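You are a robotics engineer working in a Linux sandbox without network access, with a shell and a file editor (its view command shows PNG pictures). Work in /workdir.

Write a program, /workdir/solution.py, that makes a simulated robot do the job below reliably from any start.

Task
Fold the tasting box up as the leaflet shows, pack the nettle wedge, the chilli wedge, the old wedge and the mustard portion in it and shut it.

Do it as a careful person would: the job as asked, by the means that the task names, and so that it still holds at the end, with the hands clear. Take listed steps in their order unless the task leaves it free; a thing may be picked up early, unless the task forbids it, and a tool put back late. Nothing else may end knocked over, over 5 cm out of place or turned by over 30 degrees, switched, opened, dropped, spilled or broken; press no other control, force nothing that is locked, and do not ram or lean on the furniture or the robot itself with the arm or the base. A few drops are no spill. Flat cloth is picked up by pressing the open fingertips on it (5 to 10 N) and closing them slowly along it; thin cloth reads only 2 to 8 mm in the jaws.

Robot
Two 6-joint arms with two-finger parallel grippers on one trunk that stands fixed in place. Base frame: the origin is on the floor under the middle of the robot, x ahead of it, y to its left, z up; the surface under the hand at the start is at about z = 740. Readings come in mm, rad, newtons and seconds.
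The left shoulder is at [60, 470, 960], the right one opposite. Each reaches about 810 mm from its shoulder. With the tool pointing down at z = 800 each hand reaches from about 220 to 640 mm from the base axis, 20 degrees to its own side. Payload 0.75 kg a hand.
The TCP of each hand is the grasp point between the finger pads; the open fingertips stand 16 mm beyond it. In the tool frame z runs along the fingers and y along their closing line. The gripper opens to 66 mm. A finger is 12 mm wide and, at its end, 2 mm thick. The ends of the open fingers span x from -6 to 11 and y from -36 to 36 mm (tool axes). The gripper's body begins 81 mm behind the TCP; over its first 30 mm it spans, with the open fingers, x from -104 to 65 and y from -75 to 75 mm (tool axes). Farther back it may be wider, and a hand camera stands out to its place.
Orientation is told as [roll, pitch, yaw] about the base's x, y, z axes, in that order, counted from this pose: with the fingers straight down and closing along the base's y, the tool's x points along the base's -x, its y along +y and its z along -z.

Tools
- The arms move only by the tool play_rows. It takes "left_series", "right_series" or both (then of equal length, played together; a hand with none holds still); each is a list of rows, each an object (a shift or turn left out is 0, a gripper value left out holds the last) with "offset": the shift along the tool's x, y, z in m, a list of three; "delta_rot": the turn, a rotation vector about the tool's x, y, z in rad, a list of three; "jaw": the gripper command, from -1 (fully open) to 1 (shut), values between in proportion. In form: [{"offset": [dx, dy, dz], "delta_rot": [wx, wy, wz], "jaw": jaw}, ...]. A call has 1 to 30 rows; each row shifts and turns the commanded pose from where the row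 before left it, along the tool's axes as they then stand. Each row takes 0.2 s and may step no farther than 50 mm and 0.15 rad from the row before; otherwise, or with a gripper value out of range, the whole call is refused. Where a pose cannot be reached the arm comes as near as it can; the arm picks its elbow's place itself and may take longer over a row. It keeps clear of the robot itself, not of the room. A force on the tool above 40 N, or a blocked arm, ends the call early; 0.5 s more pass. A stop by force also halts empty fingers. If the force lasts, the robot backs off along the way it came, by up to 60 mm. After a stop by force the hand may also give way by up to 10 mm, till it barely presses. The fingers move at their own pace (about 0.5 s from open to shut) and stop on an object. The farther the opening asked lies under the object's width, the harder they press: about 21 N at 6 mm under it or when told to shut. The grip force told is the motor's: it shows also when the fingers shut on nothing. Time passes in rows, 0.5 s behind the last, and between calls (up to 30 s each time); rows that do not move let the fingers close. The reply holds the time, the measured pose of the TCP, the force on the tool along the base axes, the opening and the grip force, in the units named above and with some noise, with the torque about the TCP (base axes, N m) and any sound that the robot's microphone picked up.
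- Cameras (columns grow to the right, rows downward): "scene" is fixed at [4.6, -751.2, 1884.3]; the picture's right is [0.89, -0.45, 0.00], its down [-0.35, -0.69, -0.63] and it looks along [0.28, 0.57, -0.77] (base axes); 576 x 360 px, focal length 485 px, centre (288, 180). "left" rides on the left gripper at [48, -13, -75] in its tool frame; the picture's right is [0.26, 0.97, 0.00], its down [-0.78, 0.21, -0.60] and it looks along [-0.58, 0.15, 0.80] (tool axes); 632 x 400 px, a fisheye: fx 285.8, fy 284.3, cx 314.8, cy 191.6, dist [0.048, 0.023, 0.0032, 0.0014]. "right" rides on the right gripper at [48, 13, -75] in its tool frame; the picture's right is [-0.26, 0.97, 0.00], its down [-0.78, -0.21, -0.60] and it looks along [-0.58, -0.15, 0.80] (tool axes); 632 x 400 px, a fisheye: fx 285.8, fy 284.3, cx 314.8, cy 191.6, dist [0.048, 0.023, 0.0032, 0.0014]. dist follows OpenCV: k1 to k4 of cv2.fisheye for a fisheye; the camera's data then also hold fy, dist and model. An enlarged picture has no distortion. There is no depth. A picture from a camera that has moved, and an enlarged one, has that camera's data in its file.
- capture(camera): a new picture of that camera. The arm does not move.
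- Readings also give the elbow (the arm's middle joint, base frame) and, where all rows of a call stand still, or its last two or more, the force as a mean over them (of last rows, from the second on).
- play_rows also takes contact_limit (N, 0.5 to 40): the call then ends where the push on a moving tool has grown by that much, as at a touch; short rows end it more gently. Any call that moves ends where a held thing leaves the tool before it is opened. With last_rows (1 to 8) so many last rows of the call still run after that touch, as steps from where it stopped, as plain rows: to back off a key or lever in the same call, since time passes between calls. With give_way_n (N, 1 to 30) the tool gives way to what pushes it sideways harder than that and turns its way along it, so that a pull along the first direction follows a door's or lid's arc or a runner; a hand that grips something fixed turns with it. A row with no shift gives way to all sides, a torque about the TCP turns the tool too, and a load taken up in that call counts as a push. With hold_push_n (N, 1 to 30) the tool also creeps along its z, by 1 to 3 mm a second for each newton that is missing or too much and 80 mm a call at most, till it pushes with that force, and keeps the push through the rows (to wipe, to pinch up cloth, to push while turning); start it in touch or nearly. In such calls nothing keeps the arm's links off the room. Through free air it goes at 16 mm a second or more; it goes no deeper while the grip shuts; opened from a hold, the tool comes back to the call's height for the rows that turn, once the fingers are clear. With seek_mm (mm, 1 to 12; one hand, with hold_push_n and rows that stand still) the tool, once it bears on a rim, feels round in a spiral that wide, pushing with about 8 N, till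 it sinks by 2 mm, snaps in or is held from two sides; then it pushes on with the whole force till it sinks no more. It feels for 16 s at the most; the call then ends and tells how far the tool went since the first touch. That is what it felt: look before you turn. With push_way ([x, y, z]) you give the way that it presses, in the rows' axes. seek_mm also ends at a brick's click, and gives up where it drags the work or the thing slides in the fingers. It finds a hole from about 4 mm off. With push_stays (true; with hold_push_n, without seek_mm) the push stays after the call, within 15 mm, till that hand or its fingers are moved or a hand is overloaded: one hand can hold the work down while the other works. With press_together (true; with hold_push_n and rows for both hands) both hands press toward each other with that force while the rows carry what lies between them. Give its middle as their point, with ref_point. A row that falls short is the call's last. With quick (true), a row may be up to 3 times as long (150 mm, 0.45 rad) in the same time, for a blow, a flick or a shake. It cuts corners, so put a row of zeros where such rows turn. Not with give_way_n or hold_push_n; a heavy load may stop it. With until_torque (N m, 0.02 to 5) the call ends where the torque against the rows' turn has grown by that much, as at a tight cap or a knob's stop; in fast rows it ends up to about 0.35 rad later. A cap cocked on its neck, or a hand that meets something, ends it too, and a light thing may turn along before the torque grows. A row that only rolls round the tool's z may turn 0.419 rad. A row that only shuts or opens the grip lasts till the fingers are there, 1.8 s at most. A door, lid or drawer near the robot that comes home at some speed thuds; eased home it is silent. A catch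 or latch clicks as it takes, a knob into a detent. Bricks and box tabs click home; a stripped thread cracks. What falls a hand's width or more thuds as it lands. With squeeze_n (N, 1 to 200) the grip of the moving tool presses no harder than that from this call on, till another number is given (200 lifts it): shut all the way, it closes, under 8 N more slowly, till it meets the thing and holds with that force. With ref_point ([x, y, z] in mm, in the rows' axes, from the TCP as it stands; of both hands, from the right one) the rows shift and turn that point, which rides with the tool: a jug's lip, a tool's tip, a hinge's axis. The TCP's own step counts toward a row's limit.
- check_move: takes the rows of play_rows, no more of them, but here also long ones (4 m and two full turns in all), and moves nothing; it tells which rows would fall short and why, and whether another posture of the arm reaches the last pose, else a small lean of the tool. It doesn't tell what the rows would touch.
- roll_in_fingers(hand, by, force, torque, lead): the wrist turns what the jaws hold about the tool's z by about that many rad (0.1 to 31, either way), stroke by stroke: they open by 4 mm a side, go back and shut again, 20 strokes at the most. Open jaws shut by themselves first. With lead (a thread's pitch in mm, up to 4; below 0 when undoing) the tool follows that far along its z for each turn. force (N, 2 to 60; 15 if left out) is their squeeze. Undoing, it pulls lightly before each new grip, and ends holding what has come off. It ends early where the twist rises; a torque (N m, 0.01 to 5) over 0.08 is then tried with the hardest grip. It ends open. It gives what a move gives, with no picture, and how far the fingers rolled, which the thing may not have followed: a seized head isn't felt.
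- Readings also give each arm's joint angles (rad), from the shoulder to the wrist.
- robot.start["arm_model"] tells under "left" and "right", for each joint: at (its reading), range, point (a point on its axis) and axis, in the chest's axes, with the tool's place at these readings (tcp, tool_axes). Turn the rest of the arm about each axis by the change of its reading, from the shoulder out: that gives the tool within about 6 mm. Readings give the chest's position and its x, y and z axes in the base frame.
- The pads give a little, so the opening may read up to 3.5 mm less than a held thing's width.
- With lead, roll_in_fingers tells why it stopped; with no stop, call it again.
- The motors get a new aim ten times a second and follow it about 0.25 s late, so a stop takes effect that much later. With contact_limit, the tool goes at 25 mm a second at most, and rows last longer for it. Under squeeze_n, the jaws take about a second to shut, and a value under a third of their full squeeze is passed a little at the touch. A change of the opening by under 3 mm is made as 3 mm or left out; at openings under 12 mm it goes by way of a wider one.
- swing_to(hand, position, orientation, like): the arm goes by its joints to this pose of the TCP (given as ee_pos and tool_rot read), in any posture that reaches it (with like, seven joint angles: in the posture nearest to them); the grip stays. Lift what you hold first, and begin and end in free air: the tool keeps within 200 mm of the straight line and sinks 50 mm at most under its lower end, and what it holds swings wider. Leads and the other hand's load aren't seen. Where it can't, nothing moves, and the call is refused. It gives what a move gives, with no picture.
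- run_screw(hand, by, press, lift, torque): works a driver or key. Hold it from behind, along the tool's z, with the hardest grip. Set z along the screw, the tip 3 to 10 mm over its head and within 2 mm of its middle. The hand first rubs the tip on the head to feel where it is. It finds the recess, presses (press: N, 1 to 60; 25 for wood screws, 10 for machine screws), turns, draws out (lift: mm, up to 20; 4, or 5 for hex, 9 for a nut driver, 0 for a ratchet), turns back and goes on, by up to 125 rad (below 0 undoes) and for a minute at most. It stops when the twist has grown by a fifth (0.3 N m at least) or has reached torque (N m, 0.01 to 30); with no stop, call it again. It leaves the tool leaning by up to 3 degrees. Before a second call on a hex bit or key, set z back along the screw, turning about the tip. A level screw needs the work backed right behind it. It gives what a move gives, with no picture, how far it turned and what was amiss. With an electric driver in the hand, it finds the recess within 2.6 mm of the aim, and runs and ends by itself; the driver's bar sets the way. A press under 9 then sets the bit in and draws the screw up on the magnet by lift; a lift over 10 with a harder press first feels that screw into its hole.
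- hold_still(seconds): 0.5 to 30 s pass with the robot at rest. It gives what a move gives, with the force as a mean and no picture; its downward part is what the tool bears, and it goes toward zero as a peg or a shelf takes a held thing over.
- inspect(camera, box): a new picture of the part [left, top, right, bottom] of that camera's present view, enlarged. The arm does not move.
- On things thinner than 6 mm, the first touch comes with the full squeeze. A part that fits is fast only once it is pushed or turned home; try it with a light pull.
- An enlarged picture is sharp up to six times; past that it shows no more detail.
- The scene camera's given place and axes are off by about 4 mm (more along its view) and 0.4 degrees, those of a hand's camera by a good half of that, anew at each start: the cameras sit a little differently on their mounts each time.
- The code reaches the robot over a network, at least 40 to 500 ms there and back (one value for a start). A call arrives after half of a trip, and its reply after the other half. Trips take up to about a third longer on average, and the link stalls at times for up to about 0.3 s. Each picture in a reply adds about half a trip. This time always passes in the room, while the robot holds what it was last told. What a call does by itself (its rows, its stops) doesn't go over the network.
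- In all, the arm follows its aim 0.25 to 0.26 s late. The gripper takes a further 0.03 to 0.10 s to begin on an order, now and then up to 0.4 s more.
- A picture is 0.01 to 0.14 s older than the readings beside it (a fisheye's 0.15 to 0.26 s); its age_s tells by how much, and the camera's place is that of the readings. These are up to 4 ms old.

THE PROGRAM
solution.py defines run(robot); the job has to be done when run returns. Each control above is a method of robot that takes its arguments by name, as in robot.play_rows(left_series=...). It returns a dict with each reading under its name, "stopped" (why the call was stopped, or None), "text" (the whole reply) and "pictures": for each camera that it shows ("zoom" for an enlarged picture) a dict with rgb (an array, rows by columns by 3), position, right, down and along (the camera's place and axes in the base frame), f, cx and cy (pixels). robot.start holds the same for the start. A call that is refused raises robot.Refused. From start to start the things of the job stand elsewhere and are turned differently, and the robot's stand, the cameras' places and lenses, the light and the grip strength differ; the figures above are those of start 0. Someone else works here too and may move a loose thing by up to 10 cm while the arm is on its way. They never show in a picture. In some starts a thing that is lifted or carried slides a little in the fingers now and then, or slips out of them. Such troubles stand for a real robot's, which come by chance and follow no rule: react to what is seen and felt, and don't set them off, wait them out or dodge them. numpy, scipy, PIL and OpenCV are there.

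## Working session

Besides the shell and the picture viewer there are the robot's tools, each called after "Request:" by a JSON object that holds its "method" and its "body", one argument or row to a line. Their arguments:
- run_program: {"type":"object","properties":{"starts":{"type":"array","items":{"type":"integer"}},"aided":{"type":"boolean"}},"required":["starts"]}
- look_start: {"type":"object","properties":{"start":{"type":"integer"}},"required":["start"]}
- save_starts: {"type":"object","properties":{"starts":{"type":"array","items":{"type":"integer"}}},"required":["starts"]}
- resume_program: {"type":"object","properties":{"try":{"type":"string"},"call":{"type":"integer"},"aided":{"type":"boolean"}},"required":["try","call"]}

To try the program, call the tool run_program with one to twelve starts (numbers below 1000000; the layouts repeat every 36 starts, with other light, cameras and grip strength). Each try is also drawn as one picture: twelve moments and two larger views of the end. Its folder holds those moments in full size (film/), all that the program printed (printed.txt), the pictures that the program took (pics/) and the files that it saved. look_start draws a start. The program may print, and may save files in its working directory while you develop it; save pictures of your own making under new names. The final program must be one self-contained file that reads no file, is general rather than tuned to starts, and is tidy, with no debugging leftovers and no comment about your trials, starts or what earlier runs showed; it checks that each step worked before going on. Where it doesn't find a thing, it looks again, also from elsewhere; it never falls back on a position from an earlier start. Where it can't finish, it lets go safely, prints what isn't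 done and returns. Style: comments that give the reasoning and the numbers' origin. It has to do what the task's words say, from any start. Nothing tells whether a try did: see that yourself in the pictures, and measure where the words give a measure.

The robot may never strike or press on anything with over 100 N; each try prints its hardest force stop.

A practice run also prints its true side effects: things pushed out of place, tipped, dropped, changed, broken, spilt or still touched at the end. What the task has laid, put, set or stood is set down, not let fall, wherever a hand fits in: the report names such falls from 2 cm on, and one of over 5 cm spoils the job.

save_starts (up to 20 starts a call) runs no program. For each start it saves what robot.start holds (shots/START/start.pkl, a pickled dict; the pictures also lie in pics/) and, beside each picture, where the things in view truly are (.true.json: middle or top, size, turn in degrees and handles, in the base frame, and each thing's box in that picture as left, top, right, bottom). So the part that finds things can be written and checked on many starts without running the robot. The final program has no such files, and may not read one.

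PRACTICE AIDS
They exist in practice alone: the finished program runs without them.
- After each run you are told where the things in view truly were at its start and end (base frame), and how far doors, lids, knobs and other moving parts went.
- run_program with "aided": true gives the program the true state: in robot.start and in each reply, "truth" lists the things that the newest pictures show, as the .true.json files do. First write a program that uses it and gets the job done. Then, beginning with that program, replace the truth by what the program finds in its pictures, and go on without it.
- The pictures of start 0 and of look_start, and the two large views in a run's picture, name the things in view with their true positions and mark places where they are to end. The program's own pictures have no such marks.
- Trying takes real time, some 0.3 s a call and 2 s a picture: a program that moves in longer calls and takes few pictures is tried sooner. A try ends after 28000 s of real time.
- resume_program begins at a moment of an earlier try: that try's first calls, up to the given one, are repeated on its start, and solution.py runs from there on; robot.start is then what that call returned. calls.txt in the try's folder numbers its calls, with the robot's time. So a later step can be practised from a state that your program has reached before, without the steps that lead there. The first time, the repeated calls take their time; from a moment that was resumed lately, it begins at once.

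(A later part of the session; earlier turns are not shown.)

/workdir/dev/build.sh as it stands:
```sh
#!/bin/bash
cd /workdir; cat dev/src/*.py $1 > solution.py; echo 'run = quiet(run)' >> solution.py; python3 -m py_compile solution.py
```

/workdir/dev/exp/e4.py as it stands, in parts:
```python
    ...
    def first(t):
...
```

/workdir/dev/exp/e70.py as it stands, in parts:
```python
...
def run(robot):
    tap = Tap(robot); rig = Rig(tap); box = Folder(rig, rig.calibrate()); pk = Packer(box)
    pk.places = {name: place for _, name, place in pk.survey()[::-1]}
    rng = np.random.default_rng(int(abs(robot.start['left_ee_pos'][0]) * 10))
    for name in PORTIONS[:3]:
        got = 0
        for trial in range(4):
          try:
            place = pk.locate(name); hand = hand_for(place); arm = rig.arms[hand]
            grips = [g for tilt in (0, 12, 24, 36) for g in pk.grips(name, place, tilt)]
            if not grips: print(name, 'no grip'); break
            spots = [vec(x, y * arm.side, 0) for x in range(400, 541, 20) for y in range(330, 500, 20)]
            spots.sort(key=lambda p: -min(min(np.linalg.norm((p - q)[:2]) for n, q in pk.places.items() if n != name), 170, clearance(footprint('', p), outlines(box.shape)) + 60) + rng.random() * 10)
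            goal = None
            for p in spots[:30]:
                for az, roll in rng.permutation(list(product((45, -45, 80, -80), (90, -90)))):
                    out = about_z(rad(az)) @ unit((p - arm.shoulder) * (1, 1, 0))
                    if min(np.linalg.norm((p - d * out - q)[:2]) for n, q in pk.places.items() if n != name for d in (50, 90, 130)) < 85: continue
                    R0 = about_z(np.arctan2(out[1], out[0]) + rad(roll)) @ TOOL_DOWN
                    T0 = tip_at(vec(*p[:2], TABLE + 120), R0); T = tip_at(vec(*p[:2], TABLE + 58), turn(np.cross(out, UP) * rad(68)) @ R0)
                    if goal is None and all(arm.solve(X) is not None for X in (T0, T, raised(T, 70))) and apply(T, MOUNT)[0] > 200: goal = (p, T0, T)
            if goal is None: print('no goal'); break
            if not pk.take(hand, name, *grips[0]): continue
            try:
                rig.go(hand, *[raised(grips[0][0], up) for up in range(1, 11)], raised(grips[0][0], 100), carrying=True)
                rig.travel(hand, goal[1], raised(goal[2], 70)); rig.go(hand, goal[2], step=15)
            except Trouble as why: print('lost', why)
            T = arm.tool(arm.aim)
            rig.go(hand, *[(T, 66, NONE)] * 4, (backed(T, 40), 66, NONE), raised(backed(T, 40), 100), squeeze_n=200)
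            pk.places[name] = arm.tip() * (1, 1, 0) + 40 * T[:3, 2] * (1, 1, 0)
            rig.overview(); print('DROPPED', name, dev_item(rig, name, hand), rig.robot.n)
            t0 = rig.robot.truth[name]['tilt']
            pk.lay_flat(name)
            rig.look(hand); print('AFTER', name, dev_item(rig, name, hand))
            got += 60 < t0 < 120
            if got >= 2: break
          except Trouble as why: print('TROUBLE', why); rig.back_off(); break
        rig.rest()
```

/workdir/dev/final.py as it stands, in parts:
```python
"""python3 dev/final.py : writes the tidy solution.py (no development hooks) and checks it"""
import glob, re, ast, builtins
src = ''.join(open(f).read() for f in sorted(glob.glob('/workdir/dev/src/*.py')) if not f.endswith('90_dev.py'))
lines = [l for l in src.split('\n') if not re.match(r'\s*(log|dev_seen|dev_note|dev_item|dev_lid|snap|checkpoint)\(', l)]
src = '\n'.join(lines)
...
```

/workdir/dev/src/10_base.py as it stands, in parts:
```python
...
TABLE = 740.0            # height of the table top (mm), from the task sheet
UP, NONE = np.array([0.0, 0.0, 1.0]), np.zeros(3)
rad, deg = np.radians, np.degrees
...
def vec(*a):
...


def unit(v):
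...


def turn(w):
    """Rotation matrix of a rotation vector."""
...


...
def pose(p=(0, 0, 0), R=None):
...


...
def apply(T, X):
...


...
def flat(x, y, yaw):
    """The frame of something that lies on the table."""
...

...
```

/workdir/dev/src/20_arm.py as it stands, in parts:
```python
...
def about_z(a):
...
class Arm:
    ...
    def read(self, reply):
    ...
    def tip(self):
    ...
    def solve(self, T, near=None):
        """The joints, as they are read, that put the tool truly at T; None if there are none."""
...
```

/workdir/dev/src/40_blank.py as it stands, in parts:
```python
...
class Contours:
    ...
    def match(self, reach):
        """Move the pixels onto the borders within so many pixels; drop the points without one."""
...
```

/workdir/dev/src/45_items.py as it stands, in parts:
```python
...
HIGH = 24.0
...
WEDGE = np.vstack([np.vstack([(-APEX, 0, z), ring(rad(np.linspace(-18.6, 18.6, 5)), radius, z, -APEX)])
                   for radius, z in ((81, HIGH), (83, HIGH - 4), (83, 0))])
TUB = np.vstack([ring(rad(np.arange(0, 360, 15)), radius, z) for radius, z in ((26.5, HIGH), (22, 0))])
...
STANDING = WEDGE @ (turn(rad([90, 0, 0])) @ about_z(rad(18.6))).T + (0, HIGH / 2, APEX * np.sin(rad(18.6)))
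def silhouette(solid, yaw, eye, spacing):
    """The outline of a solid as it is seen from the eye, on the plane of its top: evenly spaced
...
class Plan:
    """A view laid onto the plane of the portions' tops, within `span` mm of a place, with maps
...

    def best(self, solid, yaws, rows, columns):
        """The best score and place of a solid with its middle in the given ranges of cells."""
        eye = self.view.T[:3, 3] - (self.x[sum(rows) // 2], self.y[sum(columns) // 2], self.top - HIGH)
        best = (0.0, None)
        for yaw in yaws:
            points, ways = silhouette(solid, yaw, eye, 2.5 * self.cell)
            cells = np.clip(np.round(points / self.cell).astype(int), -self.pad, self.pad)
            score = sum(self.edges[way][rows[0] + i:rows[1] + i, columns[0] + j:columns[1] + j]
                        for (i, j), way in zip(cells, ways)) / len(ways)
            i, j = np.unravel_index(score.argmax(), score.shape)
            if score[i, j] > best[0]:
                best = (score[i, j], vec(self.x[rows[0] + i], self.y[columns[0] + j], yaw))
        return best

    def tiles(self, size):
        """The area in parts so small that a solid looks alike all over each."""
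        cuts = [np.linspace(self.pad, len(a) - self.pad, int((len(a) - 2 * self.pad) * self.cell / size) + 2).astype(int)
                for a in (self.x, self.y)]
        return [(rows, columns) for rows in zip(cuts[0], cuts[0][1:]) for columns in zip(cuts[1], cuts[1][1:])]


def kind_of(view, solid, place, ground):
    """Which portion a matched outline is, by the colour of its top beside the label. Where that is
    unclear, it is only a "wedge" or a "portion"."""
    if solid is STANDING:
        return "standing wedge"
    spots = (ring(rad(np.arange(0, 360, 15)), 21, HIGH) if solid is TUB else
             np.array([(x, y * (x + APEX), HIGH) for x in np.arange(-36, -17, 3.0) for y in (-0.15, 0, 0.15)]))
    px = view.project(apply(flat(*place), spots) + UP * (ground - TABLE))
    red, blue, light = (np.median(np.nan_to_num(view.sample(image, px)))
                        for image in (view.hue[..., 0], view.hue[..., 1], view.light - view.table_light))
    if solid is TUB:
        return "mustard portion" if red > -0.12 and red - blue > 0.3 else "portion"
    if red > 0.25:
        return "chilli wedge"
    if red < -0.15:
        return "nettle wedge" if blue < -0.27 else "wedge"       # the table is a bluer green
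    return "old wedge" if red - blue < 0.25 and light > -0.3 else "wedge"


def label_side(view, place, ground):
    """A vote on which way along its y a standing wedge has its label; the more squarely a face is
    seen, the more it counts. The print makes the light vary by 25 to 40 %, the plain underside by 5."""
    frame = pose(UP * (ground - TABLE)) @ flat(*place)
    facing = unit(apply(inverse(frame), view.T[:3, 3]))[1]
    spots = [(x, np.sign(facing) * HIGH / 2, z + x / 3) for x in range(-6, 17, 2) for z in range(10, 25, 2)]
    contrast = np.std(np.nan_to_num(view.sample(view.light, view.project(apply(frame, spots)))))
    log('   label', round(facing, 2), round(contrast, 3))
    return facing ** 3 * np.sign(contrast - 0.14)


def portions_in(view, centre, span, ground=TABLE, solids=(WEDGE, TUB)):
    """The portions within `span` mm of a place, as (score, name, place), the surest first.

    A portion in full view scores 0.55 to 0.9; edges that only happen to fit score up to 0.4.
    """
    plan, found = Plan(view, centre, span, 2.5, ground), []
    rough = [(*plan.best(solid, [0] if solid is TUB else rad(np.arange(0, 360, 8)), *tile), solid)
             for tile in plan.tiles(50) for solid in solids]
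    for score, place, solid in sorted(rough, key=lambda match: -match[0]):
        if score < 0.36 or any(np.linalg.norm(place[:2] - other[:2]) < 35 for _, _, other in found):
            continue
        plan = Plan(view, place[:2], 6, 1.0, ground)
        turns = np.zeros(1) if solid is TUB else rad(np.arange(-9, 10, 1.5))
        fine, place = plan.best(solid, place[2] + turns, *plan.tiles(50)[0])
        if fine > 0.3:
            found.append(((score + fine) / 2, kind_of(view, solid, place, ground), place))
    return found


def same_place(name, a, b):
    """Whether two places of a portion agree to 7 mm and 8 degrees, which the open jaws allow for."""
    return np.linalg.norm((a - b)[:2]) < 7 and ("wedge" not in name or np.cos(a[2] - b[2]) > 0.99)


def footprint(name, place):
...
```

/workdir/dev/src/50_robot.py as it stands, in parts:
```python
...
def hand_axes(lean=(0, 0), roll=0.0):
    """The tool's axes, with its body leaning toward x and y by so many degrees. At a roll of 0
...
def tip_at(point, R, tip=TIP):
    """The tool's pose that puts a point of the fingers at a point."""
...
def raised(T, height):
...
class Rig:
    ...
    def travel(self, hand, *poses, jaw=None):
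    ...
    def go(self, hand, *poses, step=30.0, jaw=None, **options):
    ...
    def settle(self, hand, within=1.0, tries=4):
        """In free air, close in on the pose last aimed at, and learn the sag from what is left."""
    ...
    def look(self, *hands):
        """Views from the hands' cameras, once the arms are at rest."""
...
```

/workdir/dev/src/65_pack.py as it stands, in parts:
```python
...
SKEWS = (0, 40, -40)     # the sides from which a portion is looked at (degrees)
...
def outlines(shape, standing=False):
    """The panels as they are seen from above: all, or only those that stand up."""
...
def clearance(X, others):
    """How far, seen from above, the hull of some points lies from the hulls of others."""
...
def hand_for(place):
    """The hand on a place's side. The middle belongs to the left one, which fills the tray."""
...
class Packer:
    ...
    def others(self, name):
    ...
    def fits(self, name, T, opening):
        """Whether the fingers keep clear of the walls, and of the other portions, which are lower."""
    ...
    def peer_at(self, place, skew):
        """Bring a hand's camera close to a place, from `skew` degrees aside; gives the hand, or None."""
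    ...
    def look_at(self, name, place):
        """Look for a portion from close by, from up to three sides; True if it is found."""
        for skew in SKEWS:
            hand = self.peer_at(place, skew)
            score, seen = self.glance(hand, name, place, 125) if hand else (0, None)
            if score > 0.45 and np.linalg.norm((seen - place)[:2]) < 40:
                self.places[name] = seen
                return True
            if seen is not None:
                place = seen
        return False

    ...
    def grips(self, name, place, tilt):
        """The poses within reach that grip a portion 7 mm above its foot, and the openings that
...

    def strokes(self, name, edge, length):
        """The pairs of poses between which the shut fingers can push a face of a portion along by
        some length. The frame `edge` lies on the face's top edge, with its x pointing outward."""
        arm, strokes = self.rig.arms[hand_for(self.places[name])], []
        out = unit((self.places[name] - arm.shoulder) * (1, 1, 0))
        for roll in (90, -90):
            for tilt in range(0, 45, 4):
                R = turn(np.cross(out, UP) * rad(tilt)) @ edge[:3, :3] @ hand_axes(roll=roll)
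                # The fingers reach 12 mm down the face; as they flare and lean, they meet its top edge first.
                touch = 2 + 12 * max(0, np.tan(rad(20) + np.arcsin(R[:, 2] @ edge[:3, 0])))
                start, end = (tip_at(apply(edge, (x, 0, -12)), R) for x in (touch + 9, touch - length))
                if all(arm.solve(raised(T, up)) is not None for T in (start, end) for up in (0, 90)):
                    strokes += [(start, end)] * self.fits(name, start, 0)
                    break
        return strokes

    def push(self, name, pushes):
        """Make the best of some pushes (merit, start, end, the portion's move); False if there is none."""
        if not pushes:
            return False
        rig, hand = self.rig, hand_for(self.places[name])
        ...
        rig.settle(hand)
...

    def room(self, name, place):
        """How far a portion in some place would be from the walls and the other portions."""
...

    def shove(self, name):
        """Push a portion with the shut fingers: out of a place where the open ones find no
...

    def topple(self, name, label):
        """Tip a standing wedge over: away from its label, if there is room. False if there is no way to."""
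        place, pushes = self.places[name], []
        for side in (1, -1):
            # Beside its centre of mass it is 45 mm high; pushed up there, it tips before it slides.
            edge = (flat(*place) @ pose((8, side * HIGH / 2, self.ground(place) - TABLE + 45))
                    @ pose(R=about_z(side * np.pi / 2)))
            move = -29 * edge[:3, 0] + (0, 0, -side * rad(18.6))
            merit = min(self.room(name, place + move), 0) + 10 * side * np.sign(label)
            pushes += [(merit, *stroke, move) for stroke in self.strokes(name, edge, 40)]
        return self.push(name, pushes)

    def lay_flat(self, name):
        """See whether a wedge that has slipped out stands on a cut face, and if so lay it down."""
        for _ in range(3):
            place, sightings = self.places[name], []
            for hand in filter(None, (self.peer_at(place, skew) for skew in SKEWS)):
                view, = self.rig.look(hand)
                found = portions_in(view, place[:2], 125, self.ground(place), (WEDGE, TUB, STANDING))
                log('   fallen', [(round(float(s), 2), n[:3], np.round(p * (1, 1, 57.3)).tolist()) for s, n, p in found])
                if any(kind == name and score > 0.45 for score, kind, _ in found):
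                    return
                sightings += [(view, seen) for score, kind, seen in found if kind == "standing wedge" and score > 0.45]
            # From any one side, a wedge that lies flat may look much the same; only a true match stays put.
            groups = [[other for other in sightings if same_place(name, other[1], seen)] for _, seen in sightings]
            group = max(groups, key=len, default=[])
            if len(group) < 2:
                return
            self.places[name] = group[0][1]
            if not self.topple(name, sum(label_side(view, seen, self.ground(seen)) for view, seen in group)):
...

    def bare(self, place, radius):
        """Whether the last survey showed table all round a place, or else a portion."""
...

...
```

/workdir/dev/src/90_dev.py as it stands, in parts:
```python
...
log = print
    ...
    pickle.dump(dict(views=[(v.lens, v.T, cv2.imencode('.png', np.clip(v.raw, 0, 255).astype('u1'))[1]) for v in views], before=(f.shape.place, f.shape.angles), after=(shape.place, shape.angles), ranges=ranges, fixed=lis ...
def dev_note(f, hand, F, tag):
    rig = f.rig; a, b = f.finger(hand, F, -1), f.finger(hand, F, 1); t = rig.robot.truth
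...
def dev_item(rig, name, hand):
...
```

View /tmp/m.png

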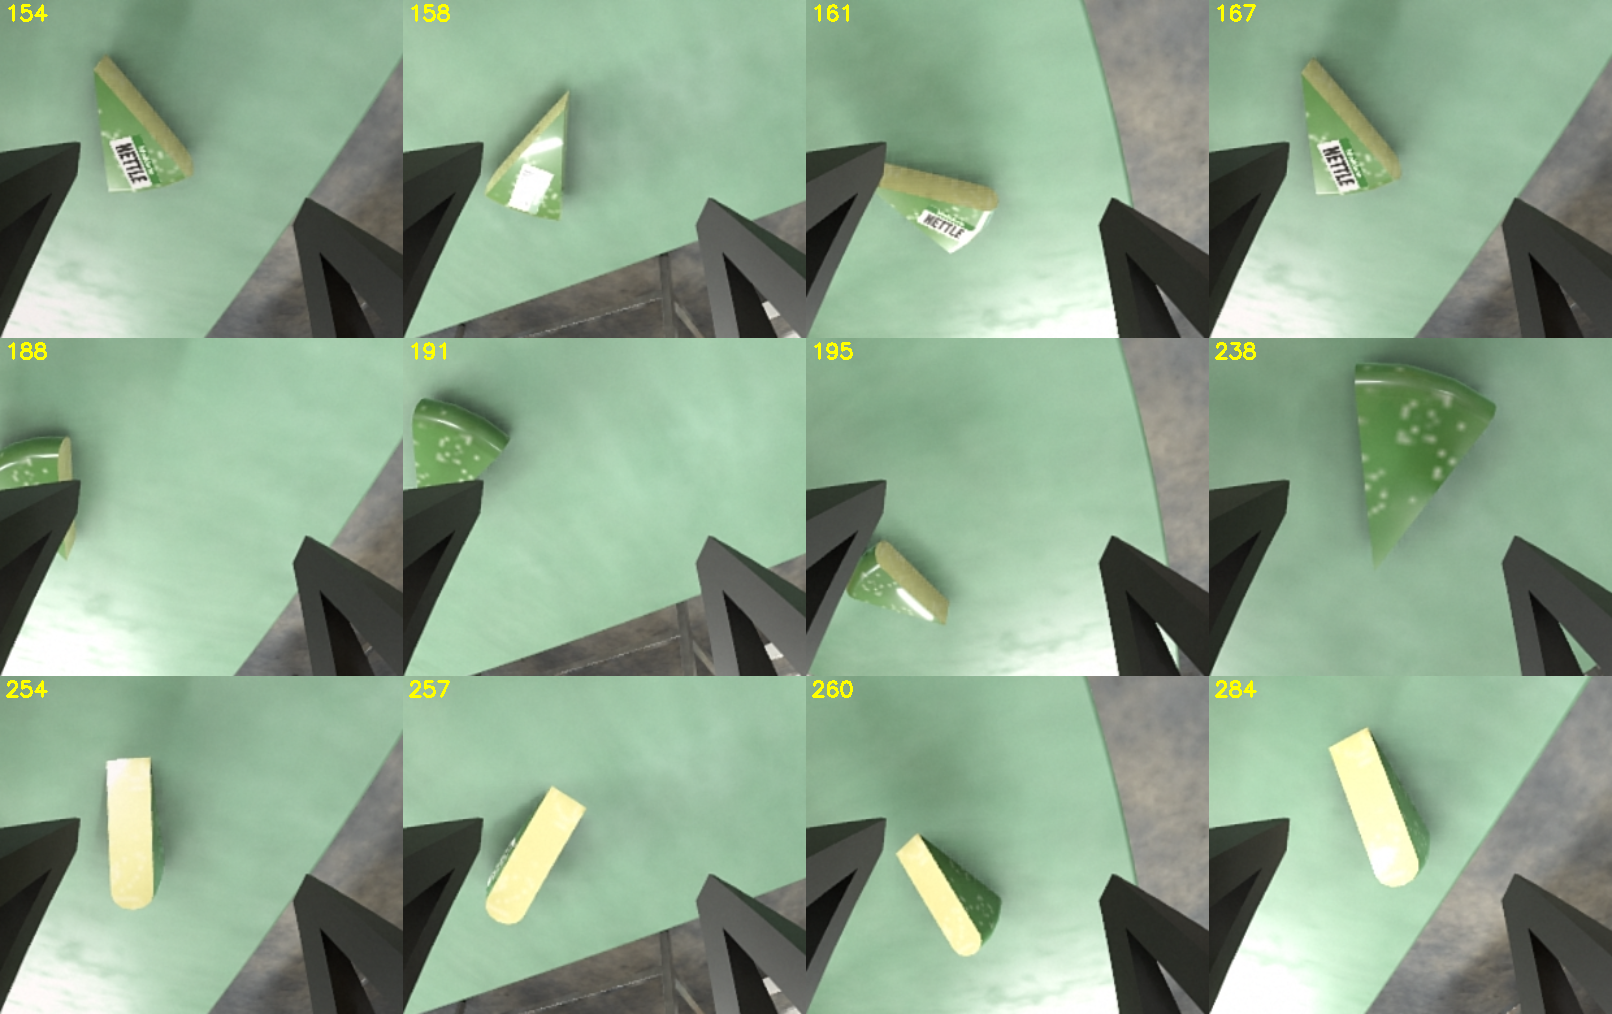

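```bash
cd /workdir; rm -rf runs/118_*/pics; python3 - <<'E'
p='dev/src/45_items.py'; s=open(p).read()
a=s.index('    def best(self'); b=s.index('    def tiles(self')
s=s[:a]+'''    def scores(self, solid, yaw, rows, columns):
        """How well a solid fits with its middle in each of the given ranges of cells."""
        eye = self.view.T[:3, 3] - (self.x[sum(rows) // 2], self.y[sum(columns) // 2], self.top - HIGH)
        points, ways = silhouette(solid, yaw, eye, 2.5 * self.cell)
        cells = np.clip(np.round(points / self.cell).astype(int), -self.pad, self.pad)
        return sum(self.edges[way][rows[0] + i:rows[1] + i, columns[0] + j:columns[1] + j]
                   for (i, j), way in zip(cells, ways)) / len(ways)

'''+s[b:]
s=s.replace('''def kind_of(view''','''def best_fit(plans, solid, yaws, rows, columns):
    """The best score and place of a solid in a tile of some plans of the same area."""
    scores = np.array([np.mean([plan.scores(solid, yaw, rows, columns) for plan in plans], 0) for yaw in yaws])
    k, i, j = np.unravel_index(scores.argmax(), scores.shape)
    return scores.max(), vec(plans[0].x[rows[0] + i], plans[0].y[columns[0] + j], yaws[k])


def kind_of(view''')
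a=s.index('def portions_in'); b=s.index('def same_place')
s=s[:a]+'''def portions_in(views, centre, span, ground=TABLE, solids=(WEDGE, TUB)):
    """The portions that some views show within `span` mm of a place, as (score, name, place), the surest first.

    A portion in full view scores 0.55 to 0.9; edges that only happen to fit score up to 0.4.
    """
    plans, found = [Plan(view, centre, span, 2.5, ground) for view in views], []
    rough = [(*best_fit(plans, solid, [0] if solid is TUB else rad(np.arange(0, 360, 8)), *tile), solid)
             for tile in plans[0].tiles(50) for solid in solids]
    for score, place, solid in sorted(rough, key=lambda match: -match[0]):
        if score < 0.36 or any(np.linalg.norm(place[:2] - other[:2]) < 35 for _, _, other in found):
            continue
        plans = [Plan(view, place[:2], 6, 1.0, ground) for view in views]
        turns = np.zeros(1) if solid is TUB else rad(np.arange(-9, 10, 1.5))
        fine, place = best_fit(plans, solid, place[2] + turns, *plans[0].tiles(50)[0])
        if fine > 0.3:
            found.append(((score + fine) / 2, kind_of(views[0], solid, place, ground), place))
    return found


'''+s[b:]
s=s.replace("by 25 to 40 %, the plain underside by 5","by 20 to 40 %, the plain underside by 5 to 11").replace('contrast - 0.14','contrast - 0.15')
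open(p,'w').write(s)

p='dev/src/65_pack.py'; s=open(p).read()
s=s.replace('portions_in(view, ','portions_in([view], ')
s=s.replace('''            if score > 0.45 and np.linalg.norm((seen - place)[:2]) < 40:
''','''            # The nettle wedge is nearly as green as the table, so less will do if it stays in one place.
            least = 0.37 if score and name == "nettle wedge" and same_place(name, seen, place) else 0.45
            if score > least and np.linalg.norm((seen - place)[:2]) < 40:
''')
a=s.index('    def strokes(self'); b=s.index('    def push(self')
s=s[:a]+'''    def strokes(self, name, edge, length, depths=(12, 12)):
        """The pairs of poses between which the shut fingers can push a face of a portion along by
        some length. The frame `edge` lies on the face's top edge, with its x pointing outward;
        `depths` tells how far below that the fingertips begin and end."""
        arm, strokes = self.rig.arms[hand_for(self.places[name])], []
        out = unit((self.places[name] - arm.shoulder) * (1, 1, 0))
        for roll in (90, -90):
            for tilt in range(0, 45, 4):
                R = turn(np.cross(out, UP) * rad(tilt)) @ edge[:3, :3] @ hand_axes(roll=roll)
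                # As the fingers flare and lean, they meet the top edge first.
                touch = 2 + depths[0] * max(0, np.tan(rad(20) + np.arcsin(R[:, 2] @ edge[:3, 0])))
                start, end = (tip_at(apply(edge, (touch + x, 0, -depth)), R) for x, depth in zip((9, -length), depths))
                if all(arm.solve(raised(T, up)) is not None for T in (start, end) for up in (0, 90)):
                    strokes += [(start, end)] * self.fits(name, start, 0)
                    break
        return strokes

'''+s[b:]
a=s.index('    def topple(self'); b=s.index('    def bare(self')
s=s[:a]+'''    def topple(self, name, label):
        """Tip a standing wedge over: away from its label, if there is room. False if there is no way to."""
        place, pushes = self.places[name], []
        for side in (1, -1):
            # It is 45 mm high beside its centre of mass. Pushed level it only slides, so the fingers
            # rise as steeply as the top edge does when it begins to tip.
            edge = (flat(*place) @ pose((8, side * HIGH / 2, self.ground(place) - TABLE + 45))
                    @ pose(R=about_z(side * np.pi / 2)))
            move = -29 * edge[:3, 0] + (0, 0, -side * rad(18.6))
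            merit = min(self.room(name, place + move), 0) + 10 * side * np.sign(label)
            pushes += [(merit, *stroke, move) for stroke in self.strokes(name, edge, 50, (29, -3))]
        return self.push(name, pushes)

    def lay_flat(self, name):
        """See whether a wedge that has slipped out stands on a cut face, and if so lay it down.
        From any one side it may look much the same either way, so it is matched in three views at once."""
        for _ in range(3):
            place, ground = self.places[name], self.ground(self.places[name])
            views = [self.rig.look(hand)[0] for hand in (self.peer_at(place, skew) for skew in SKEWS) if hand]
            found = portions_in(views, place[:2], 90, ground, (WEDGE, TUB, STANDING)) if views else []
            dev_seen2(self.rig, name, views, place, ground, found)
            place = next((seen for _, kind, seen in found if kind == "standing wedge"), None)
            if place is None:
                return
            self.places[name] = place
            if not self.topple(name, sum(label_side(view, place, ground) for view in views)):
                return

'''+s[b:]
open(p,'w').write(s)

p='dev/src/90_dev.py'; s=open(p).read()
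s=s.replace("def dev_note(","""def dev_seen2(rig, name, views, place, ground, found):
    print('   fallen', [(round(float(s), 2), n[:3], np.round(p * (1, 1, 57.3)).tolist()) for s, n, p in found])
    pickle.dump(dict(name=name, place=place, ground=ground, truth=rig.robot.truth.get(name), views=[(v.lens, v.T, v.mount, (v.cast, v.table_light), cv2.imencode('.png', np.clip(v.raw, 0, 255).astype('u1'))[1]) for v in views]), open(f'fall_{rig.robot.n:04d}.pkl', 'wb'))
def dev_note(""")
open(p,'w').write(s)
p='dev/final.py'; s=open(p).read(); s=s.replace('log|dev_seen|','log|dev_seen|dev_seen2|'); open(p,'w').write(s)

p='dev/exp/e70.py'; s=open(p).read()
s=s.replace("""            t0 = rig.robot.truth[name]['tilt']
""","""            t0 = rig.robot.truth[name]['tilt']
            pk.places[name] = vec(*(rig.robot.truth[name]['centre'][:2] + rng.normal(0, 15, 2)), 0)
""").replace("range(4):","range(3):").replace("got >= 2","got >= 1").replace('rad(68)','rad(72)').replace('TABLE + 58','TABLE + 60')
open(p,'w').write(s)
E
grep -n "portions_in\|\.best(" dev/src/*.py | cut -c1-160; dev/build.sh dev/exp/e70.py
```

```text
dev/src/45_items.py:118:def portions_in(views, centre, span, ground=TABLE, solids=(WEDGE, TUB)):
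dev/src/65_pack.py:89:            found += portions_in([view], (500, 0), (300, 650))
dev/src/65_pack.py:90:            found += portions_in([view], apply(self.folder.shape.frame, -120 * V)[:2], (130, 250), TABLE + CARD)
dev/src/65_pack.py:97:        found = portions_in([view], place[:2], span, self.ground(place))
dev/src/65_pack.py:352:            found = portions_in(views, place[:2], 90, ground, (WEDGE, TUB, STANDING)) if views else []
```

Request:
{"method": "run_program", "body": {
  "starts": [3,4,5],
  "aided": true
}}

```text
start 3: the program ran to its end; ended at 699 s after 355 calls; force stops 0; side effects: old wedge was let fall 3 cm into its place; picture: runs/119_start3/film.png
truly, at the start (base frame, mm): tasting box middle [448.0, 100.0, 741.0], turned -177.0 degrees; nettle wedge middle [562.0, 390.0, 752.0], turned -35.0 degrees; tasting box inside top [448.0, 98.0, 743.0], turned -177.0 degrees; chilli wedge middle [410.0, 439.0, 752.0], turned 139.0 degrees; old wedge middle [377.0, -422.0, 752.0], turned -114.0 degrees; mustard portion middle [697.0, -453.0, 752.0], turned -32.0 degrees; tasting box right lid wing middle [354.0, -151.0, 741.0], turned to 0.0 degrees (shut 90.0, open 0.0); tasting box right front ear middle [323.0, 216.0, 741.0], turned to -0.0 degrees (shut 90.0, open 0.0); tasting box right back ear middle [337.0, -29.0, 741.0], turned to 0.0 degrees (shut 90.0, open 0.0); tasting box right side middle [330.0, 93.0, 741.0], turned to 0.0 degrees (shut 90.0, open 0.0); tasting box lid middle [461.0, -141.0, 741.0], turned to 0.0 degrees (shut 90.0, open 0.0); tasting box front wall middle [441.0, 223.0, 741.0], turned to -0.0 degrees (shut 90.0, open 0.0); tasting box back wall middle [455.0, -23.0, 741.0], turned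 to -0.0 degrees (shut 90.0, open 0.0); tasting box wall top middle [439.0, 253.0, 741.0], turned to -0.0 degrees (shut 90.0, open 0.0); tasting box lid flap middle [467.0, -254.0, 741.0], turned to 0.0 degrees (shut 90.0, open 0.0); tasting box inner wall middle [438.0, 282.0, 741.0], turned to -0.0 degrees (shut 90.0, open 0.0)
truly, at the end (base frame, mm): tasting box middle [448.0, 100.0, 741.0], turned -177.0 degrees; nettle wedge middle [584.0, 493.0, 753.0], turned 157.0 degrees; tasting box inside top [448.0, 98.0, 743.0], turned -177.0 degrees; chilli wedge middle [410.0, 458.0, 753.0], turned 176.0 degrees; old wedge middle [560.0, -462.0, 752.0], turned -77.0 degrees; mustard portion middle [697.0, -453.0, 752.0], turned -32.0 degrees; tasting box inner wall middle [438.0, 282.0, 741.0], turned to -0.0 degrees (shut 90.0, open 0.0); tasting box wall top middle [439.0, 253.0, 741.0], turned to -0.0 degrees (shut 90.0, open 0.0); tasting box right front ear middle [323.0, 216.0, 741.0], turned to -0.0 degrees (shut 90.0, open 0.0); tasting box lid flap middle [467.0, -254.0, 741.0], turned to 0.0 degrees (shut 90.0, open 0.0); tasting box front wall middle [441.0, 223.0, 741.0], turned to -0.0 degrees (shut 90.0, open 0.0); tasting box right lid wing middle [354.0, -151.0, 741.0], turned to 0.0 degrees (shut 90.0, open 0.0); tasting box lid middle [461.0, -141.0, 741.0], turned to 0.0 degrees (shut 90.0, open 0.0); tasting box left front ear middle [559.0, 229.0, 741.0], turned to -0.0 degrees (shut 90.0, open 0.0); tasting box right side middle [330.0, 93.0, 741.0], turned to 0.0 degrees (shut 90.0, open 0.0); tasting box left lid wing middle [569.0, -139.0, 741.0], turned to 0.0 degrees (shut 90.0, open 0.0)
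truly, parts that move: tasting box right lid wing turns from 90 (shut) to 0 (open) degrees: 0 at the start, 0 to 0 on the way, 0 at the end; tasting box right front ear turns from 90 (shut) to 0 (open) degrees: -0 at the start, -0 to -0 on the way, -0 at the end; tasting box right back ear turns from 90 (shut) to 0 (open) degrees: 0 at the start, 0 to 0 on the way, 0 at the end; tasting box right side turns from 90 (shut) to 0 (open) degrees: 0 at the start, 0 to 0 on the way, 0 at the end; tasting box lid turns from 90 (shut) to 0 (open) degrees: 0 at the start, 0 to 0 on the way, 0 at the end; tasting box front wall turns from 90 (shut) to 0 (open) degrees: -0 at the start, -0 to -0 on the way, -0 at the end; tasting box back wall turns from 90 (shut) to 0 (open) degrees: -0 at the start, -0 to -0 on the way, -0 at the end; tasting box wall top turns from 90 (shut) to 0 (open) degrees: -0 at the start, -0 to -0 on the way, -0 at the end
   fallen [(0.64, 'old', [567.0, -474.0, 284.0])]
AFTER old wedge tip [ 493.1 -421.6  849.7] true [560.0, -462.0, 752.0] y-77.0 t180

start 4: the program ran to its end; ended at 835 s after 411 calls; force stops 0; side effects: chilli wedge was let fall 3 cm into its place; old wedge was let fall 4 cm into its place; picture: runs/119_start4/film.png
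truly, at the start (base frame, mm): tasting box middle [367.0, 132.0, 741.0], turned -177.0 degrees; nettle wedge middle [566.0, 489.0, 752.0], turned 43.0 degrees; tasting box inside top [368.0, 130.0, 743.0], turned -177.0 degrees; chilli wedge middle [397.0, 421.0, 752.0], turned -165.0 degrees; old wedge middle [619.0, -325.0, 752.0], turned -54.0 degrees; mustard portion middle [343.0, -352.0, 752.0], turned 61.0 degrees; tasting box inner wall middle [359.0, 314.0, 741.0], turned to -0.0 degrees (shut 90.0, open 0.0); tasting box wall top middle [360.0, 285.0, 741.0], turned to -0.0 degrees (shut 90.0, open 0.0); tasting box front wall middle [362.0, 255.0, 741.0], turned to -0.0 degrees (shut 90.0, open 0.0); tasting box left front ear middle [480.0, 260.0, 741.0], turned to -0.0 degrees (shut 90.0, open 0.0); tasting box right lid wing middle [271.0, -118.0, 741.0], turned to 0.0 degrees (shut 90.0, open 0.0); tasting box right back ear middle [255.0, 4.0, 741.0], turned to 0.0 degrees (shut 90.0, open 0.0); tasting box lid middle [379.0, -109.0, 741.0], turned to 0.0 degrees (shut 90.0, open 0.0); tasting box right front ear middle [244.0, 249.0, 741.0], turned to -0.0 degrees (shut 90.0, open 0.0); tasting box back wall middle [373.0, 9.0, 741.0], turned to -0.0 degrees (shut 90.0, open 0.0); tasting box left side middle [486.0, 137.0, 741.0], turned to 0.0 degrees (shut 90.0, open 0.0)
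truly, at the end (base frame, mm): tasting box middle [368.0, 132.0, 742.0], turned -177.0 degrees; nettle wedge middle [543.0, 489.0, 753.0], turned 35.0 degrees; tasting box inside top [368.0, 130.0, 743.0], turned -177.0 degrees; chilli wedge middle [382.0, 379.0, 752.0], turned -19.0 degrees; old wedge middle [443.0, -470.0, 752.0], turned -13.0 degrees; mustard portion middle [343.0, -352.0, 752.0], turned 61.0 degrees; tasting box inner wall middle [359.0, 314.0, 741.0], turned to 0.0 degrees (shut 90.0, open 0.0); tasting box wall top middle [360.0, 285.0, 742.0], turned to 0.0 degrees (shut 90.0, open 0.0); tasting box front wall middle [362.0, 255.0, 742.0], turned to -0.0 degrees (shut 90.0, open 0.0); tasting box lid flap middle [384.0, -223.0, 741.0], turned to 0.0 degrees (shut 90.0, open 0.0); tasting box right front ear middle [244.0, 249.0, 742.0], turned to 0.0 degrees (shut 90.0, open 0.0); tasting box left front ear middle [480.0, 260.0, 742.0], turned to 0.0 degrees (shut 90.0, open 0.0); tasting box right lid wing middle [271.0, -118.0, 741.0], turned to 0.0 degrees (shut 90.0, open 0.0); tasting box right side middle [249.0, 126.0, 742.0], turned to -0.0 degrees (shut 90.0, open 0.0); tasting box lid middle [379.0, -109.0, 741.0], turned to 0.0 degrees (shut 90.0, open 0.0); tasting box left side middle [486.0, 137.0, 742.0], turned to -0.0 degrees (shut 90.0, open 0.0)
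truly, parts that move: tasting box inner wall turns from 90 (shut) to 0 (open) degrees: -0 at the start, -0 to -0 on the way, 0 at the end; tasting box wall top turns from 90 (shut) to 0 (open) degrees: -0 at the start, -0 to -0 on the way, 0 at the end; tasting box front wall turns from 90 (shut) to 0 (open) degrees: -0 at the start, -0 to -0 on the way, -0 at the end; tasting box left front ear turns from 90 (shut) to 0 (open) degrees: -0 at the start, -0 to -0 on the way, 0 at the end; tasting box right lid wing turns from 90 (shut) to 0 (open) degrees: 0 at the start, 0 to 0 on the way, 0 at the end; tasting box right back ear turns from 90 (shut) to 0 (open) degrees: 0 at the start, 0 to 0 on the way, 0 at the end; tasting box lid turns from 90 (shut) to 0 (open) degrees: 0 at the start, 0 to 0 on the way, 0 at the end; tasting box right front ear turns from 90 (shut) to 0 (open) degrees: -0 at the start, -0 to -0 on the way, 0 at the end
   fallen [(0.69, 'old', [446.0, -476.0, 347.0])]
AFTER old wedge tip [ 355.9 -416.8  851.2] true [443.0, -470.0, 752.0] y-13.0 t0

start 5: the program ran to its end; ended at 688 s after 358 calls; force stops 0; side effects: old wedge was let fall 3 cm into its place; picture: runs/119_start5/film.png
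truly, at the start (base frame, mm): tasting box middle [403.0, 104.0, 741.0], turned 161.0 degrees; nettle wedge middle [531.0, 407.0, 752.0], turned 111.0 degrees; tasting box inside top [403.0, 102.0, 743.0], turned 161.0 degrees; chilli wedge middle [425.0, 424.0, 752.0], turned -98.0 degrees; old wedge middle [579.0, -427.0, 752.0], turned -113.0 degrees; mustard portion middle [431.0, -330.0, 752.0], turned -5.0 degrees; tasting box lid middle [326.0, -125.0, 741.0], turned to 0.0 degrees (shut 90.0, open 0.0); tasting box front wall middle [443.0, 220.0, 741.0], turned to -0.0 degrees (shut 90.0, open 0.0); tasting box back wall middle [364.0, -13.0, 741.0], turned to -0.0 degrees (shut 90.0, open 0.0); tasting box wall top middle [452.0, 249.0, 741.0], turned to -0.0 degrees (shut 90.0, open 0.0); tasting box right front ear middle [331.0, 258.0, 741.0], turned to -0.0 degrees (shut 90.0, open 0.0); tasting box right lid wing middle [223.0, -94.0, 741.0], turned to 0.0 degrees (shut 90.0, open 0.0); tasting box inner wall middle [462.0, 277.0, 741.0], turned to -0.0 degrees (shut 90.0, open 0.0); tasting box left lid wing middle [427.0, -163.0, 741.0], turned to 0.0 degrees (shut 90.0, open 0.0); tasting box right side middle [291.0, 142.0, 741.0], turned to 0.0 degrees (shut 90.0, open 0.0); tasting box right back ear middle [252.0, 25.0, 741.0], turned to 0.0 degrees (shut 90.0, open 0.0)
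truly, at the end (base frame, mm): tasting box middle [403.0, 104.0, 741.0], turned 161.0 degrees; nettle wedge middle [607.0, 376.0, 753.0], turned -6.0 degrees; tasting box inside top [403.0, 102.0, 743.0], turned 161.0 degrees; chilli wedge middle [443.0, 478.0, 753.0], turned 104.0 degrees; old wedge middle [492.0, -423.0, 752.0], turned -86.0 degrees; mustard portion middle [431.0, -330.0, 752.0], turned -5.0 degrees; tasting box lid flap middle [290.0, -232.0, 741.0], turned to 0.0 degrees (shut 90.0, open 0.0); tasting box inner wall middle [462.0, 277.0, 741.0], turned to -0.0 degrees (shut 90.0, open 0.0); tasting box front wall middle [443.0, 220.0, 741.0], turned to -0.0 degrees (shut 90.0, open 0.0); tasting box left lid wing middle [427.0, -163.0, 741.0], turned to 0.0 degrees (shut 90.0, open 0.0); tasting box right side middle [291.0, 142.0, 741.0], turned to 0.0 degrees (shut 90.0, open 0.0); tasting box lid middle [326.0, -125.0, 741.0], turned to 0.0 degrees (shut 90.0, open 0.0); tasting box left front ear middle [554.0, 182.0, 741.0], turned to -0.0 degrees (shut 90.0, open 0.0); tasting box right lid wing middle [223.0, -94.0, 741.0], turned to 0.0 degrees (shut 90.0, open 0.0); tasting box left back ear middle [476.0, -50.0, 741.0], turned to 0.0 degrees (shut 90.0, open 0.0); tasting box right back ear middle [252.0, 25.0, 741.0], turned to 0.0 degrees (shut 90.0, open 0.0)
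truly, parts that move: tasting box lid turns from 90 (shut) to 0 (open) degrees: 0 at the start, 0 to 0 on the way, 0 at the end; tasting box front wall turns from 90 (shut) to 0 (open) degrees: -0 at the start, -0 to -0 on the way, -0 at the end; tasting box back wall turns from 90 (shut) to 0 (open) degrees: -0 at the start, -0 to -0 on the way, -0 at the end; tasting box wall top turns from 90 (shut) to 0 (open) degrees: -0 at the start, -0 to -0 on the way, -0 at the end; tasting box right front ear turns from 90 (shut) to 0 (open) degrees: -0 at the start, -0 to -0 on the way, -0 at the end; tasting box right lid wing turns from 90 (shut) to 0 (open) degrees: 0 at the start, 0 to 0 on the way, 0 at the end; tasting box inner wall turns from 90 (shut) to 0 (open) degrees: -0 at the start, -0 to -0 on the way, -0 at the end; tasting box left lid wing turns from 90 (shut) to 0 (open) degrees: 0 at the start, 0 to 0 on the way, 0 at the end
   fallen [(0.64, 'old', [497.0, -434.0, 274.0]), (0.51, 'mus', [437.0, -331.0, 0.0])]
AFTER old wedge tip [ 413.1 -351.2  850.3] true [492.0, -423.0, 752.0] y-86.0 t0
```

```bash
cd /workdir; for d in runs/119_*; do echo == $d; grep -v "look \|cal \|grip " $d/log.txt | sed -E 's/ +/ /g; s/\.0([],])/\1/g; s/tip \[[^]]*\]//' | cut -c1-170; done
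```

```text
== runs/119_start3
DROPPED nettle wedge  true [594, 427, 753] y-158.0 t90 103
 fallen [(0.54, 'sta', [584, 422, 203])]
 label -0.21 0.044
 label 0.16 0.072
 label -0.57 0.118
 pushed  true [584, 446, 753] y-173.0 t90
 fallen [(0.59, 'sta', [574, 444, 186])]
 label -0.03 0.1
 label 0.35 0.159
 label -0.43 0.097
 pushed  true [582, 468, 753] y173.0 t90
 fallen [(0.59, 'sta', [572, 469, 175])]
 label 0.08 0.069
 label 0.45 0.222
 label -0.32 0.075
 pushed  true [584, 493, 753] y157.0 t90
AFTER nettle wedge  true [584, 493, 753] y157.0 t90
DROPPED chilli wedge  true [391, 468, 752] y-2.0 t0 175
 fallen [(0.79, 'chi', [402, 467, -2])]
AFTER chilli wedge  true [391, 468, 752] y-2.0 t0
DROPPED chilli wedge  true [457, 517, 753] y125.0 t90 208
 fallen [(0.74, 'sta', [452, 525, 124])]
 label 0.45 0.079
 label 0.55 0.082
 label 0.26 0.045
 pushed  true [436, 503, 753] y141.0 t90
 fallen [(0.71, 'sta', [428, 509, 143])]
 label 0.38 0.069
 label 0.61 0.091
 label 0.08 0.022
 pushed  true [419, 482, 753] y160.0 t90
 fallen [(0.72, 'sta', [410, 484, 160])]
 label 0.23 0.038
 label 0.55 0.085
 label -0.14 0.111
 pushed  true [410, 458, 753] y176.0 t90
AFTER chilli wedge  true [410, 458, 753] y176.0 t90
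DROPPED old wedge  true [511, -377, 752] y15.0 t180 280
 fallen [(0.65, 'old', [524, -375, 16])]
AFTER old wedge  true [511, -377, 752] y15.0 t180
DROPPED old wedge  true [448, -404, 752] y-173.0 t180 310
 fallen [(0.62, 'old', [443, -406, 187])]
AFTER old wedge  true [448, -404, 752] y-173.0 t180
DROPPED old wedge  true [560, -462, 752] y-77.0 t180 342
 fallen [(0.64, 'old', [567, -474, 284])]
AFTER old wedge  true [560, -462, 752] y-77.0 t180
== runs/119_start4
DROPPED nettle wedge  true [538, 424, 753] y-1.0 t90 104
 fallen [(0.58, 'sta', [547, 420, -2])]
 label 0.05 0.04
 label -0.34 0.185
 label 0.43 0.083
 pushed  true [541, 446, 753] y15.0 t90
 fallen [(0.59, 'sta', [550, 445, 15])]
 label 0.12 0.072
 label -0.27 0.137
 label 0.5 0.099
 pushed  true [536, 471, 753] y32.0 t90
 fallen [(0.59, 'sta', [543, 473, 34])]
 label 0.23 0.044
 label -0.13 0.166
 label 0.57 0.12
 pushed  true [522, 493, 753] y49.0 t90
AFTER nettle wedge  true [522, 493, 753] y49.0 t90
DROPPED chilli wedge  true [435, 424, 752] y-177.0 t0 168
 fallen [(0.75, 'chi', [422, 420, 183])]
AFTER chilli wedge  true [435, 424, 752] y-177.0 t0
DROPPED chilli wedge  true [462, 416, 752] y44.0 t180 197
 fallen [(0.72, 'chi', [468, 419, 43]), (0.41, 'sta', [527, 495, 48])]
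 label 0.3 0.015
 label 0.09 0.123
 label 0.56 0.098
 pushed  true [462, 416, 752] y44.0 t180
 fallen [(0.6, 'sta', [506, 516, 64])]
 label 0.4 0.082
 label 0.14 0.078
 label 0.61 0.105
 pushed  true [462, 416, 752] y44.0 t180
 fallen [(0.63, 'sta', [530, 507, 51])]
 label 0.32 0.078
 label 0.0 0.034
 label 0.6 0.108
 pushed  true [462, 416, 752] y44.0 t180
AFTER chilli wedge  true [462, 416, 752] y44.0 t180
DROPPED chilli wedge  true [382, 379, 752] y-19.0 t0 293
 fallen [(0.61, 'chi', [390, 373, 341])]
AFTER chilli wedge  true [382, 379, 752] y-19.0 t0
 call 317 play_rows [] stopped in row 20 (right hand): the held thing left the tool; the commanded pose is now the measured one
DROPPED old wedge  true [540, -414, 752] y12.0 t0 325
 fallen [(0.71, 'old', [544, -417, 11])]
AFTER old wedge  true [540, -414, 752] y12.0 t0
 call 356 play_rows ['heard: thud'] stopped in row 7 (right hand): the held thing left the tool; the commanded pose is now the measured one
DROPPED old wedge  true [549, -410, 752] y143.0 t0 363
 fallen [(0.56, 'old', [535, -407, 143])]
AFTER old wedge  true [549, -410, 752] y143.0 t0
DROPPED old wedge  true [443, -470, 752] y-13.0 t0 398
 fallen [(0.69, 'old', [446, -476, 347])]
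AFTER old wedge  true [443, -470, 752] y-13.0 t0
== runs/119_start5
DROPPED nettle wedge  true [555, 561, 752] y134.0 t180 108
 fallen [(0.44, 'net', [548, 570, 135])]
AFTER nettle wedge  true [555, 561, 752] y134.0 t180
DROPPED nettle wedge  true [574, 437, 753] y39.0 t90 144
 fallen [(0.6, 'sta', [585, 445, 40])]
 label 0.33 0.183
 label 0.01 0.028
 label 0.63 0.287
 pushed  true [591, 420, 753] y24.0 t90
 fallen [(0.58, 'sta', [604, 425, 24])]
 label 0.19 0.128
 label -0.18 0.112
 label 0.56 0.273
 pushed  true [602, 398, 753] y8.0 t90
 fallen [(0.58, 'sta', [616, 400, 8])]
 label 0.08 0.119
 label -0.31 0.109
 label 0.48 0.227
 pushed  true [607, 376, 753] y-6.0 t90
AFTER nettle wedge  true [607, 376, 753] y-6.0 t90
DROPPED chilli wedge  true [508, 454, 753] y59.0 t90 218
 fallen [(0.66, 'sta', [517, 464, 58]), (0.38, 'sta', [615, 376, 355])]
 label 0.3 0.077
 label 0.08 0.057
 label 0.53 0.074
 pushed  true [488, 468, 753] y74.0 t90
 fallen [(0.63, 'sta', [493, 478, 74])]
 label 0.48 0.068
 label 0.29 0.069
 label 0.59 0.083
 pushed  true [466, 476, 753] y89.0 t90
 fallen [(0.63, 'sta', [470, 486, 88])]
 label 0.52 0.069
 label 0.42 0.056
 label 0.54 0.067
 pushed  true [443, 478, 753] y104.0 t90
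AFTER chilli wedge  true [443, 478, 753] y104.0 t90
DROPPED old wedge  true [526, -456, 752] y156.0 t0 286
 fallen [(0.59, 'old', [522, -452, 157])]
AFTER old wedge  true [526, -456, 752] y156.0 t0
DROPPED old wedge  true [549, -472, 752] y142.0 t0 318
 fallen [(0.62, 'old', [546, -466, 143])]
AFTER old wedge  true [549, -472, 752] y142.0 t0
DROPPED old wedge  true [492, -423, 752] y-86.0 t0 346
 fallen [(0.64, 'old', [497, -434, 274]), (0.51, 'mus', [437, -331, 0])]
AFTER old wedge  true [492, -423, 752] y-86.0 t0
```

```bash
cd /workdir; rm -rf runs/119_*/pics; python3 - <<'E'
p='dev/src/65_pack.py'; s=open(p).read(); old=open('dev/old/src_116/65_pack.py').read()
shove=old[old.index('    def shove(self'):old.index('    def bare(self')]
a=s.index('    def strokes(self'); b=s.index('    def lay_flat(self')
s=s[:a]+shove+'''    def topple(self, name, label):
        """Tip a standing wedge over: away from its label, if there is room. False if there is no way to."""
        rig, place = self.rig, self.places[name]
        hand, axes = hand_for(place), about_z(place[2])
        obstacles = outlines(self.folder.shape, True) + self.others(name)
        for side, tilt in product((label, -label), range(0, 41, 4)):
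            lying = place + axes @ (0, -29 * side, 0) - (0, 0, rad(18.6) * side)
            for grip, _ in self.grips(name, place, tilt) * (clearance(footprint(name, lying), obstacles) > 0):
                # A push only slides it. So a pad meets the face 36 mm up, and rises as that point
                # does when the wedge tips on its far edge: the pad's friction lifts the near side.
                stroke = [pose(axes @ (16, side * (y - 24), up)) @ grip for y, up in ((21, 23), (-4, 39), (-30, 39))]
                way = [raised(stroke[0], 70), *stroke, raised(stroke[-1], 60)]
                if all(rig.arms[hand].solve(T) is not None for T in way) and all(self.fits(name, T, 48) for T in stroke):
                    rig.travel(hand, way[0], jaw=48)
                    rig.go(hand, raised(stroke[0], 35), step=20)
                    rig.settle(hand)
                    rig.go(hand, *stroke, step=5)
                    rig.go(hand, way[-1])
                    self.places[name] = lying
                    log('   toppled', dev_item(rig, name, hand))
                    return True
        return False

'''+s[b:]
s=s.replace("sum(label_side(view, place, ground) for view in views))","np.copysign(1, sum(label_side(view, place, ground) for view in views)))")
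s=s.replace("self.grips(name, place, tilt) * (clearance(footprint(name, lying), obstacles) > 0):","self.grips(name, place, tilt) if clearance(footprint(name, lying), obstacles) > 0 else ():")
open(p,'w').write(s)
p='dev/exp/e70.py'; s=open(p).read()
s=s.replace("PORTIONS[:3]","PORTIONS[:2]").replace("range(3):","range(4):").replace("got >= 1","got >= 2")
open(p,'w').write(s)
E
dev/build.sh dev/exp/e70.py
```

```text
(no output)
```

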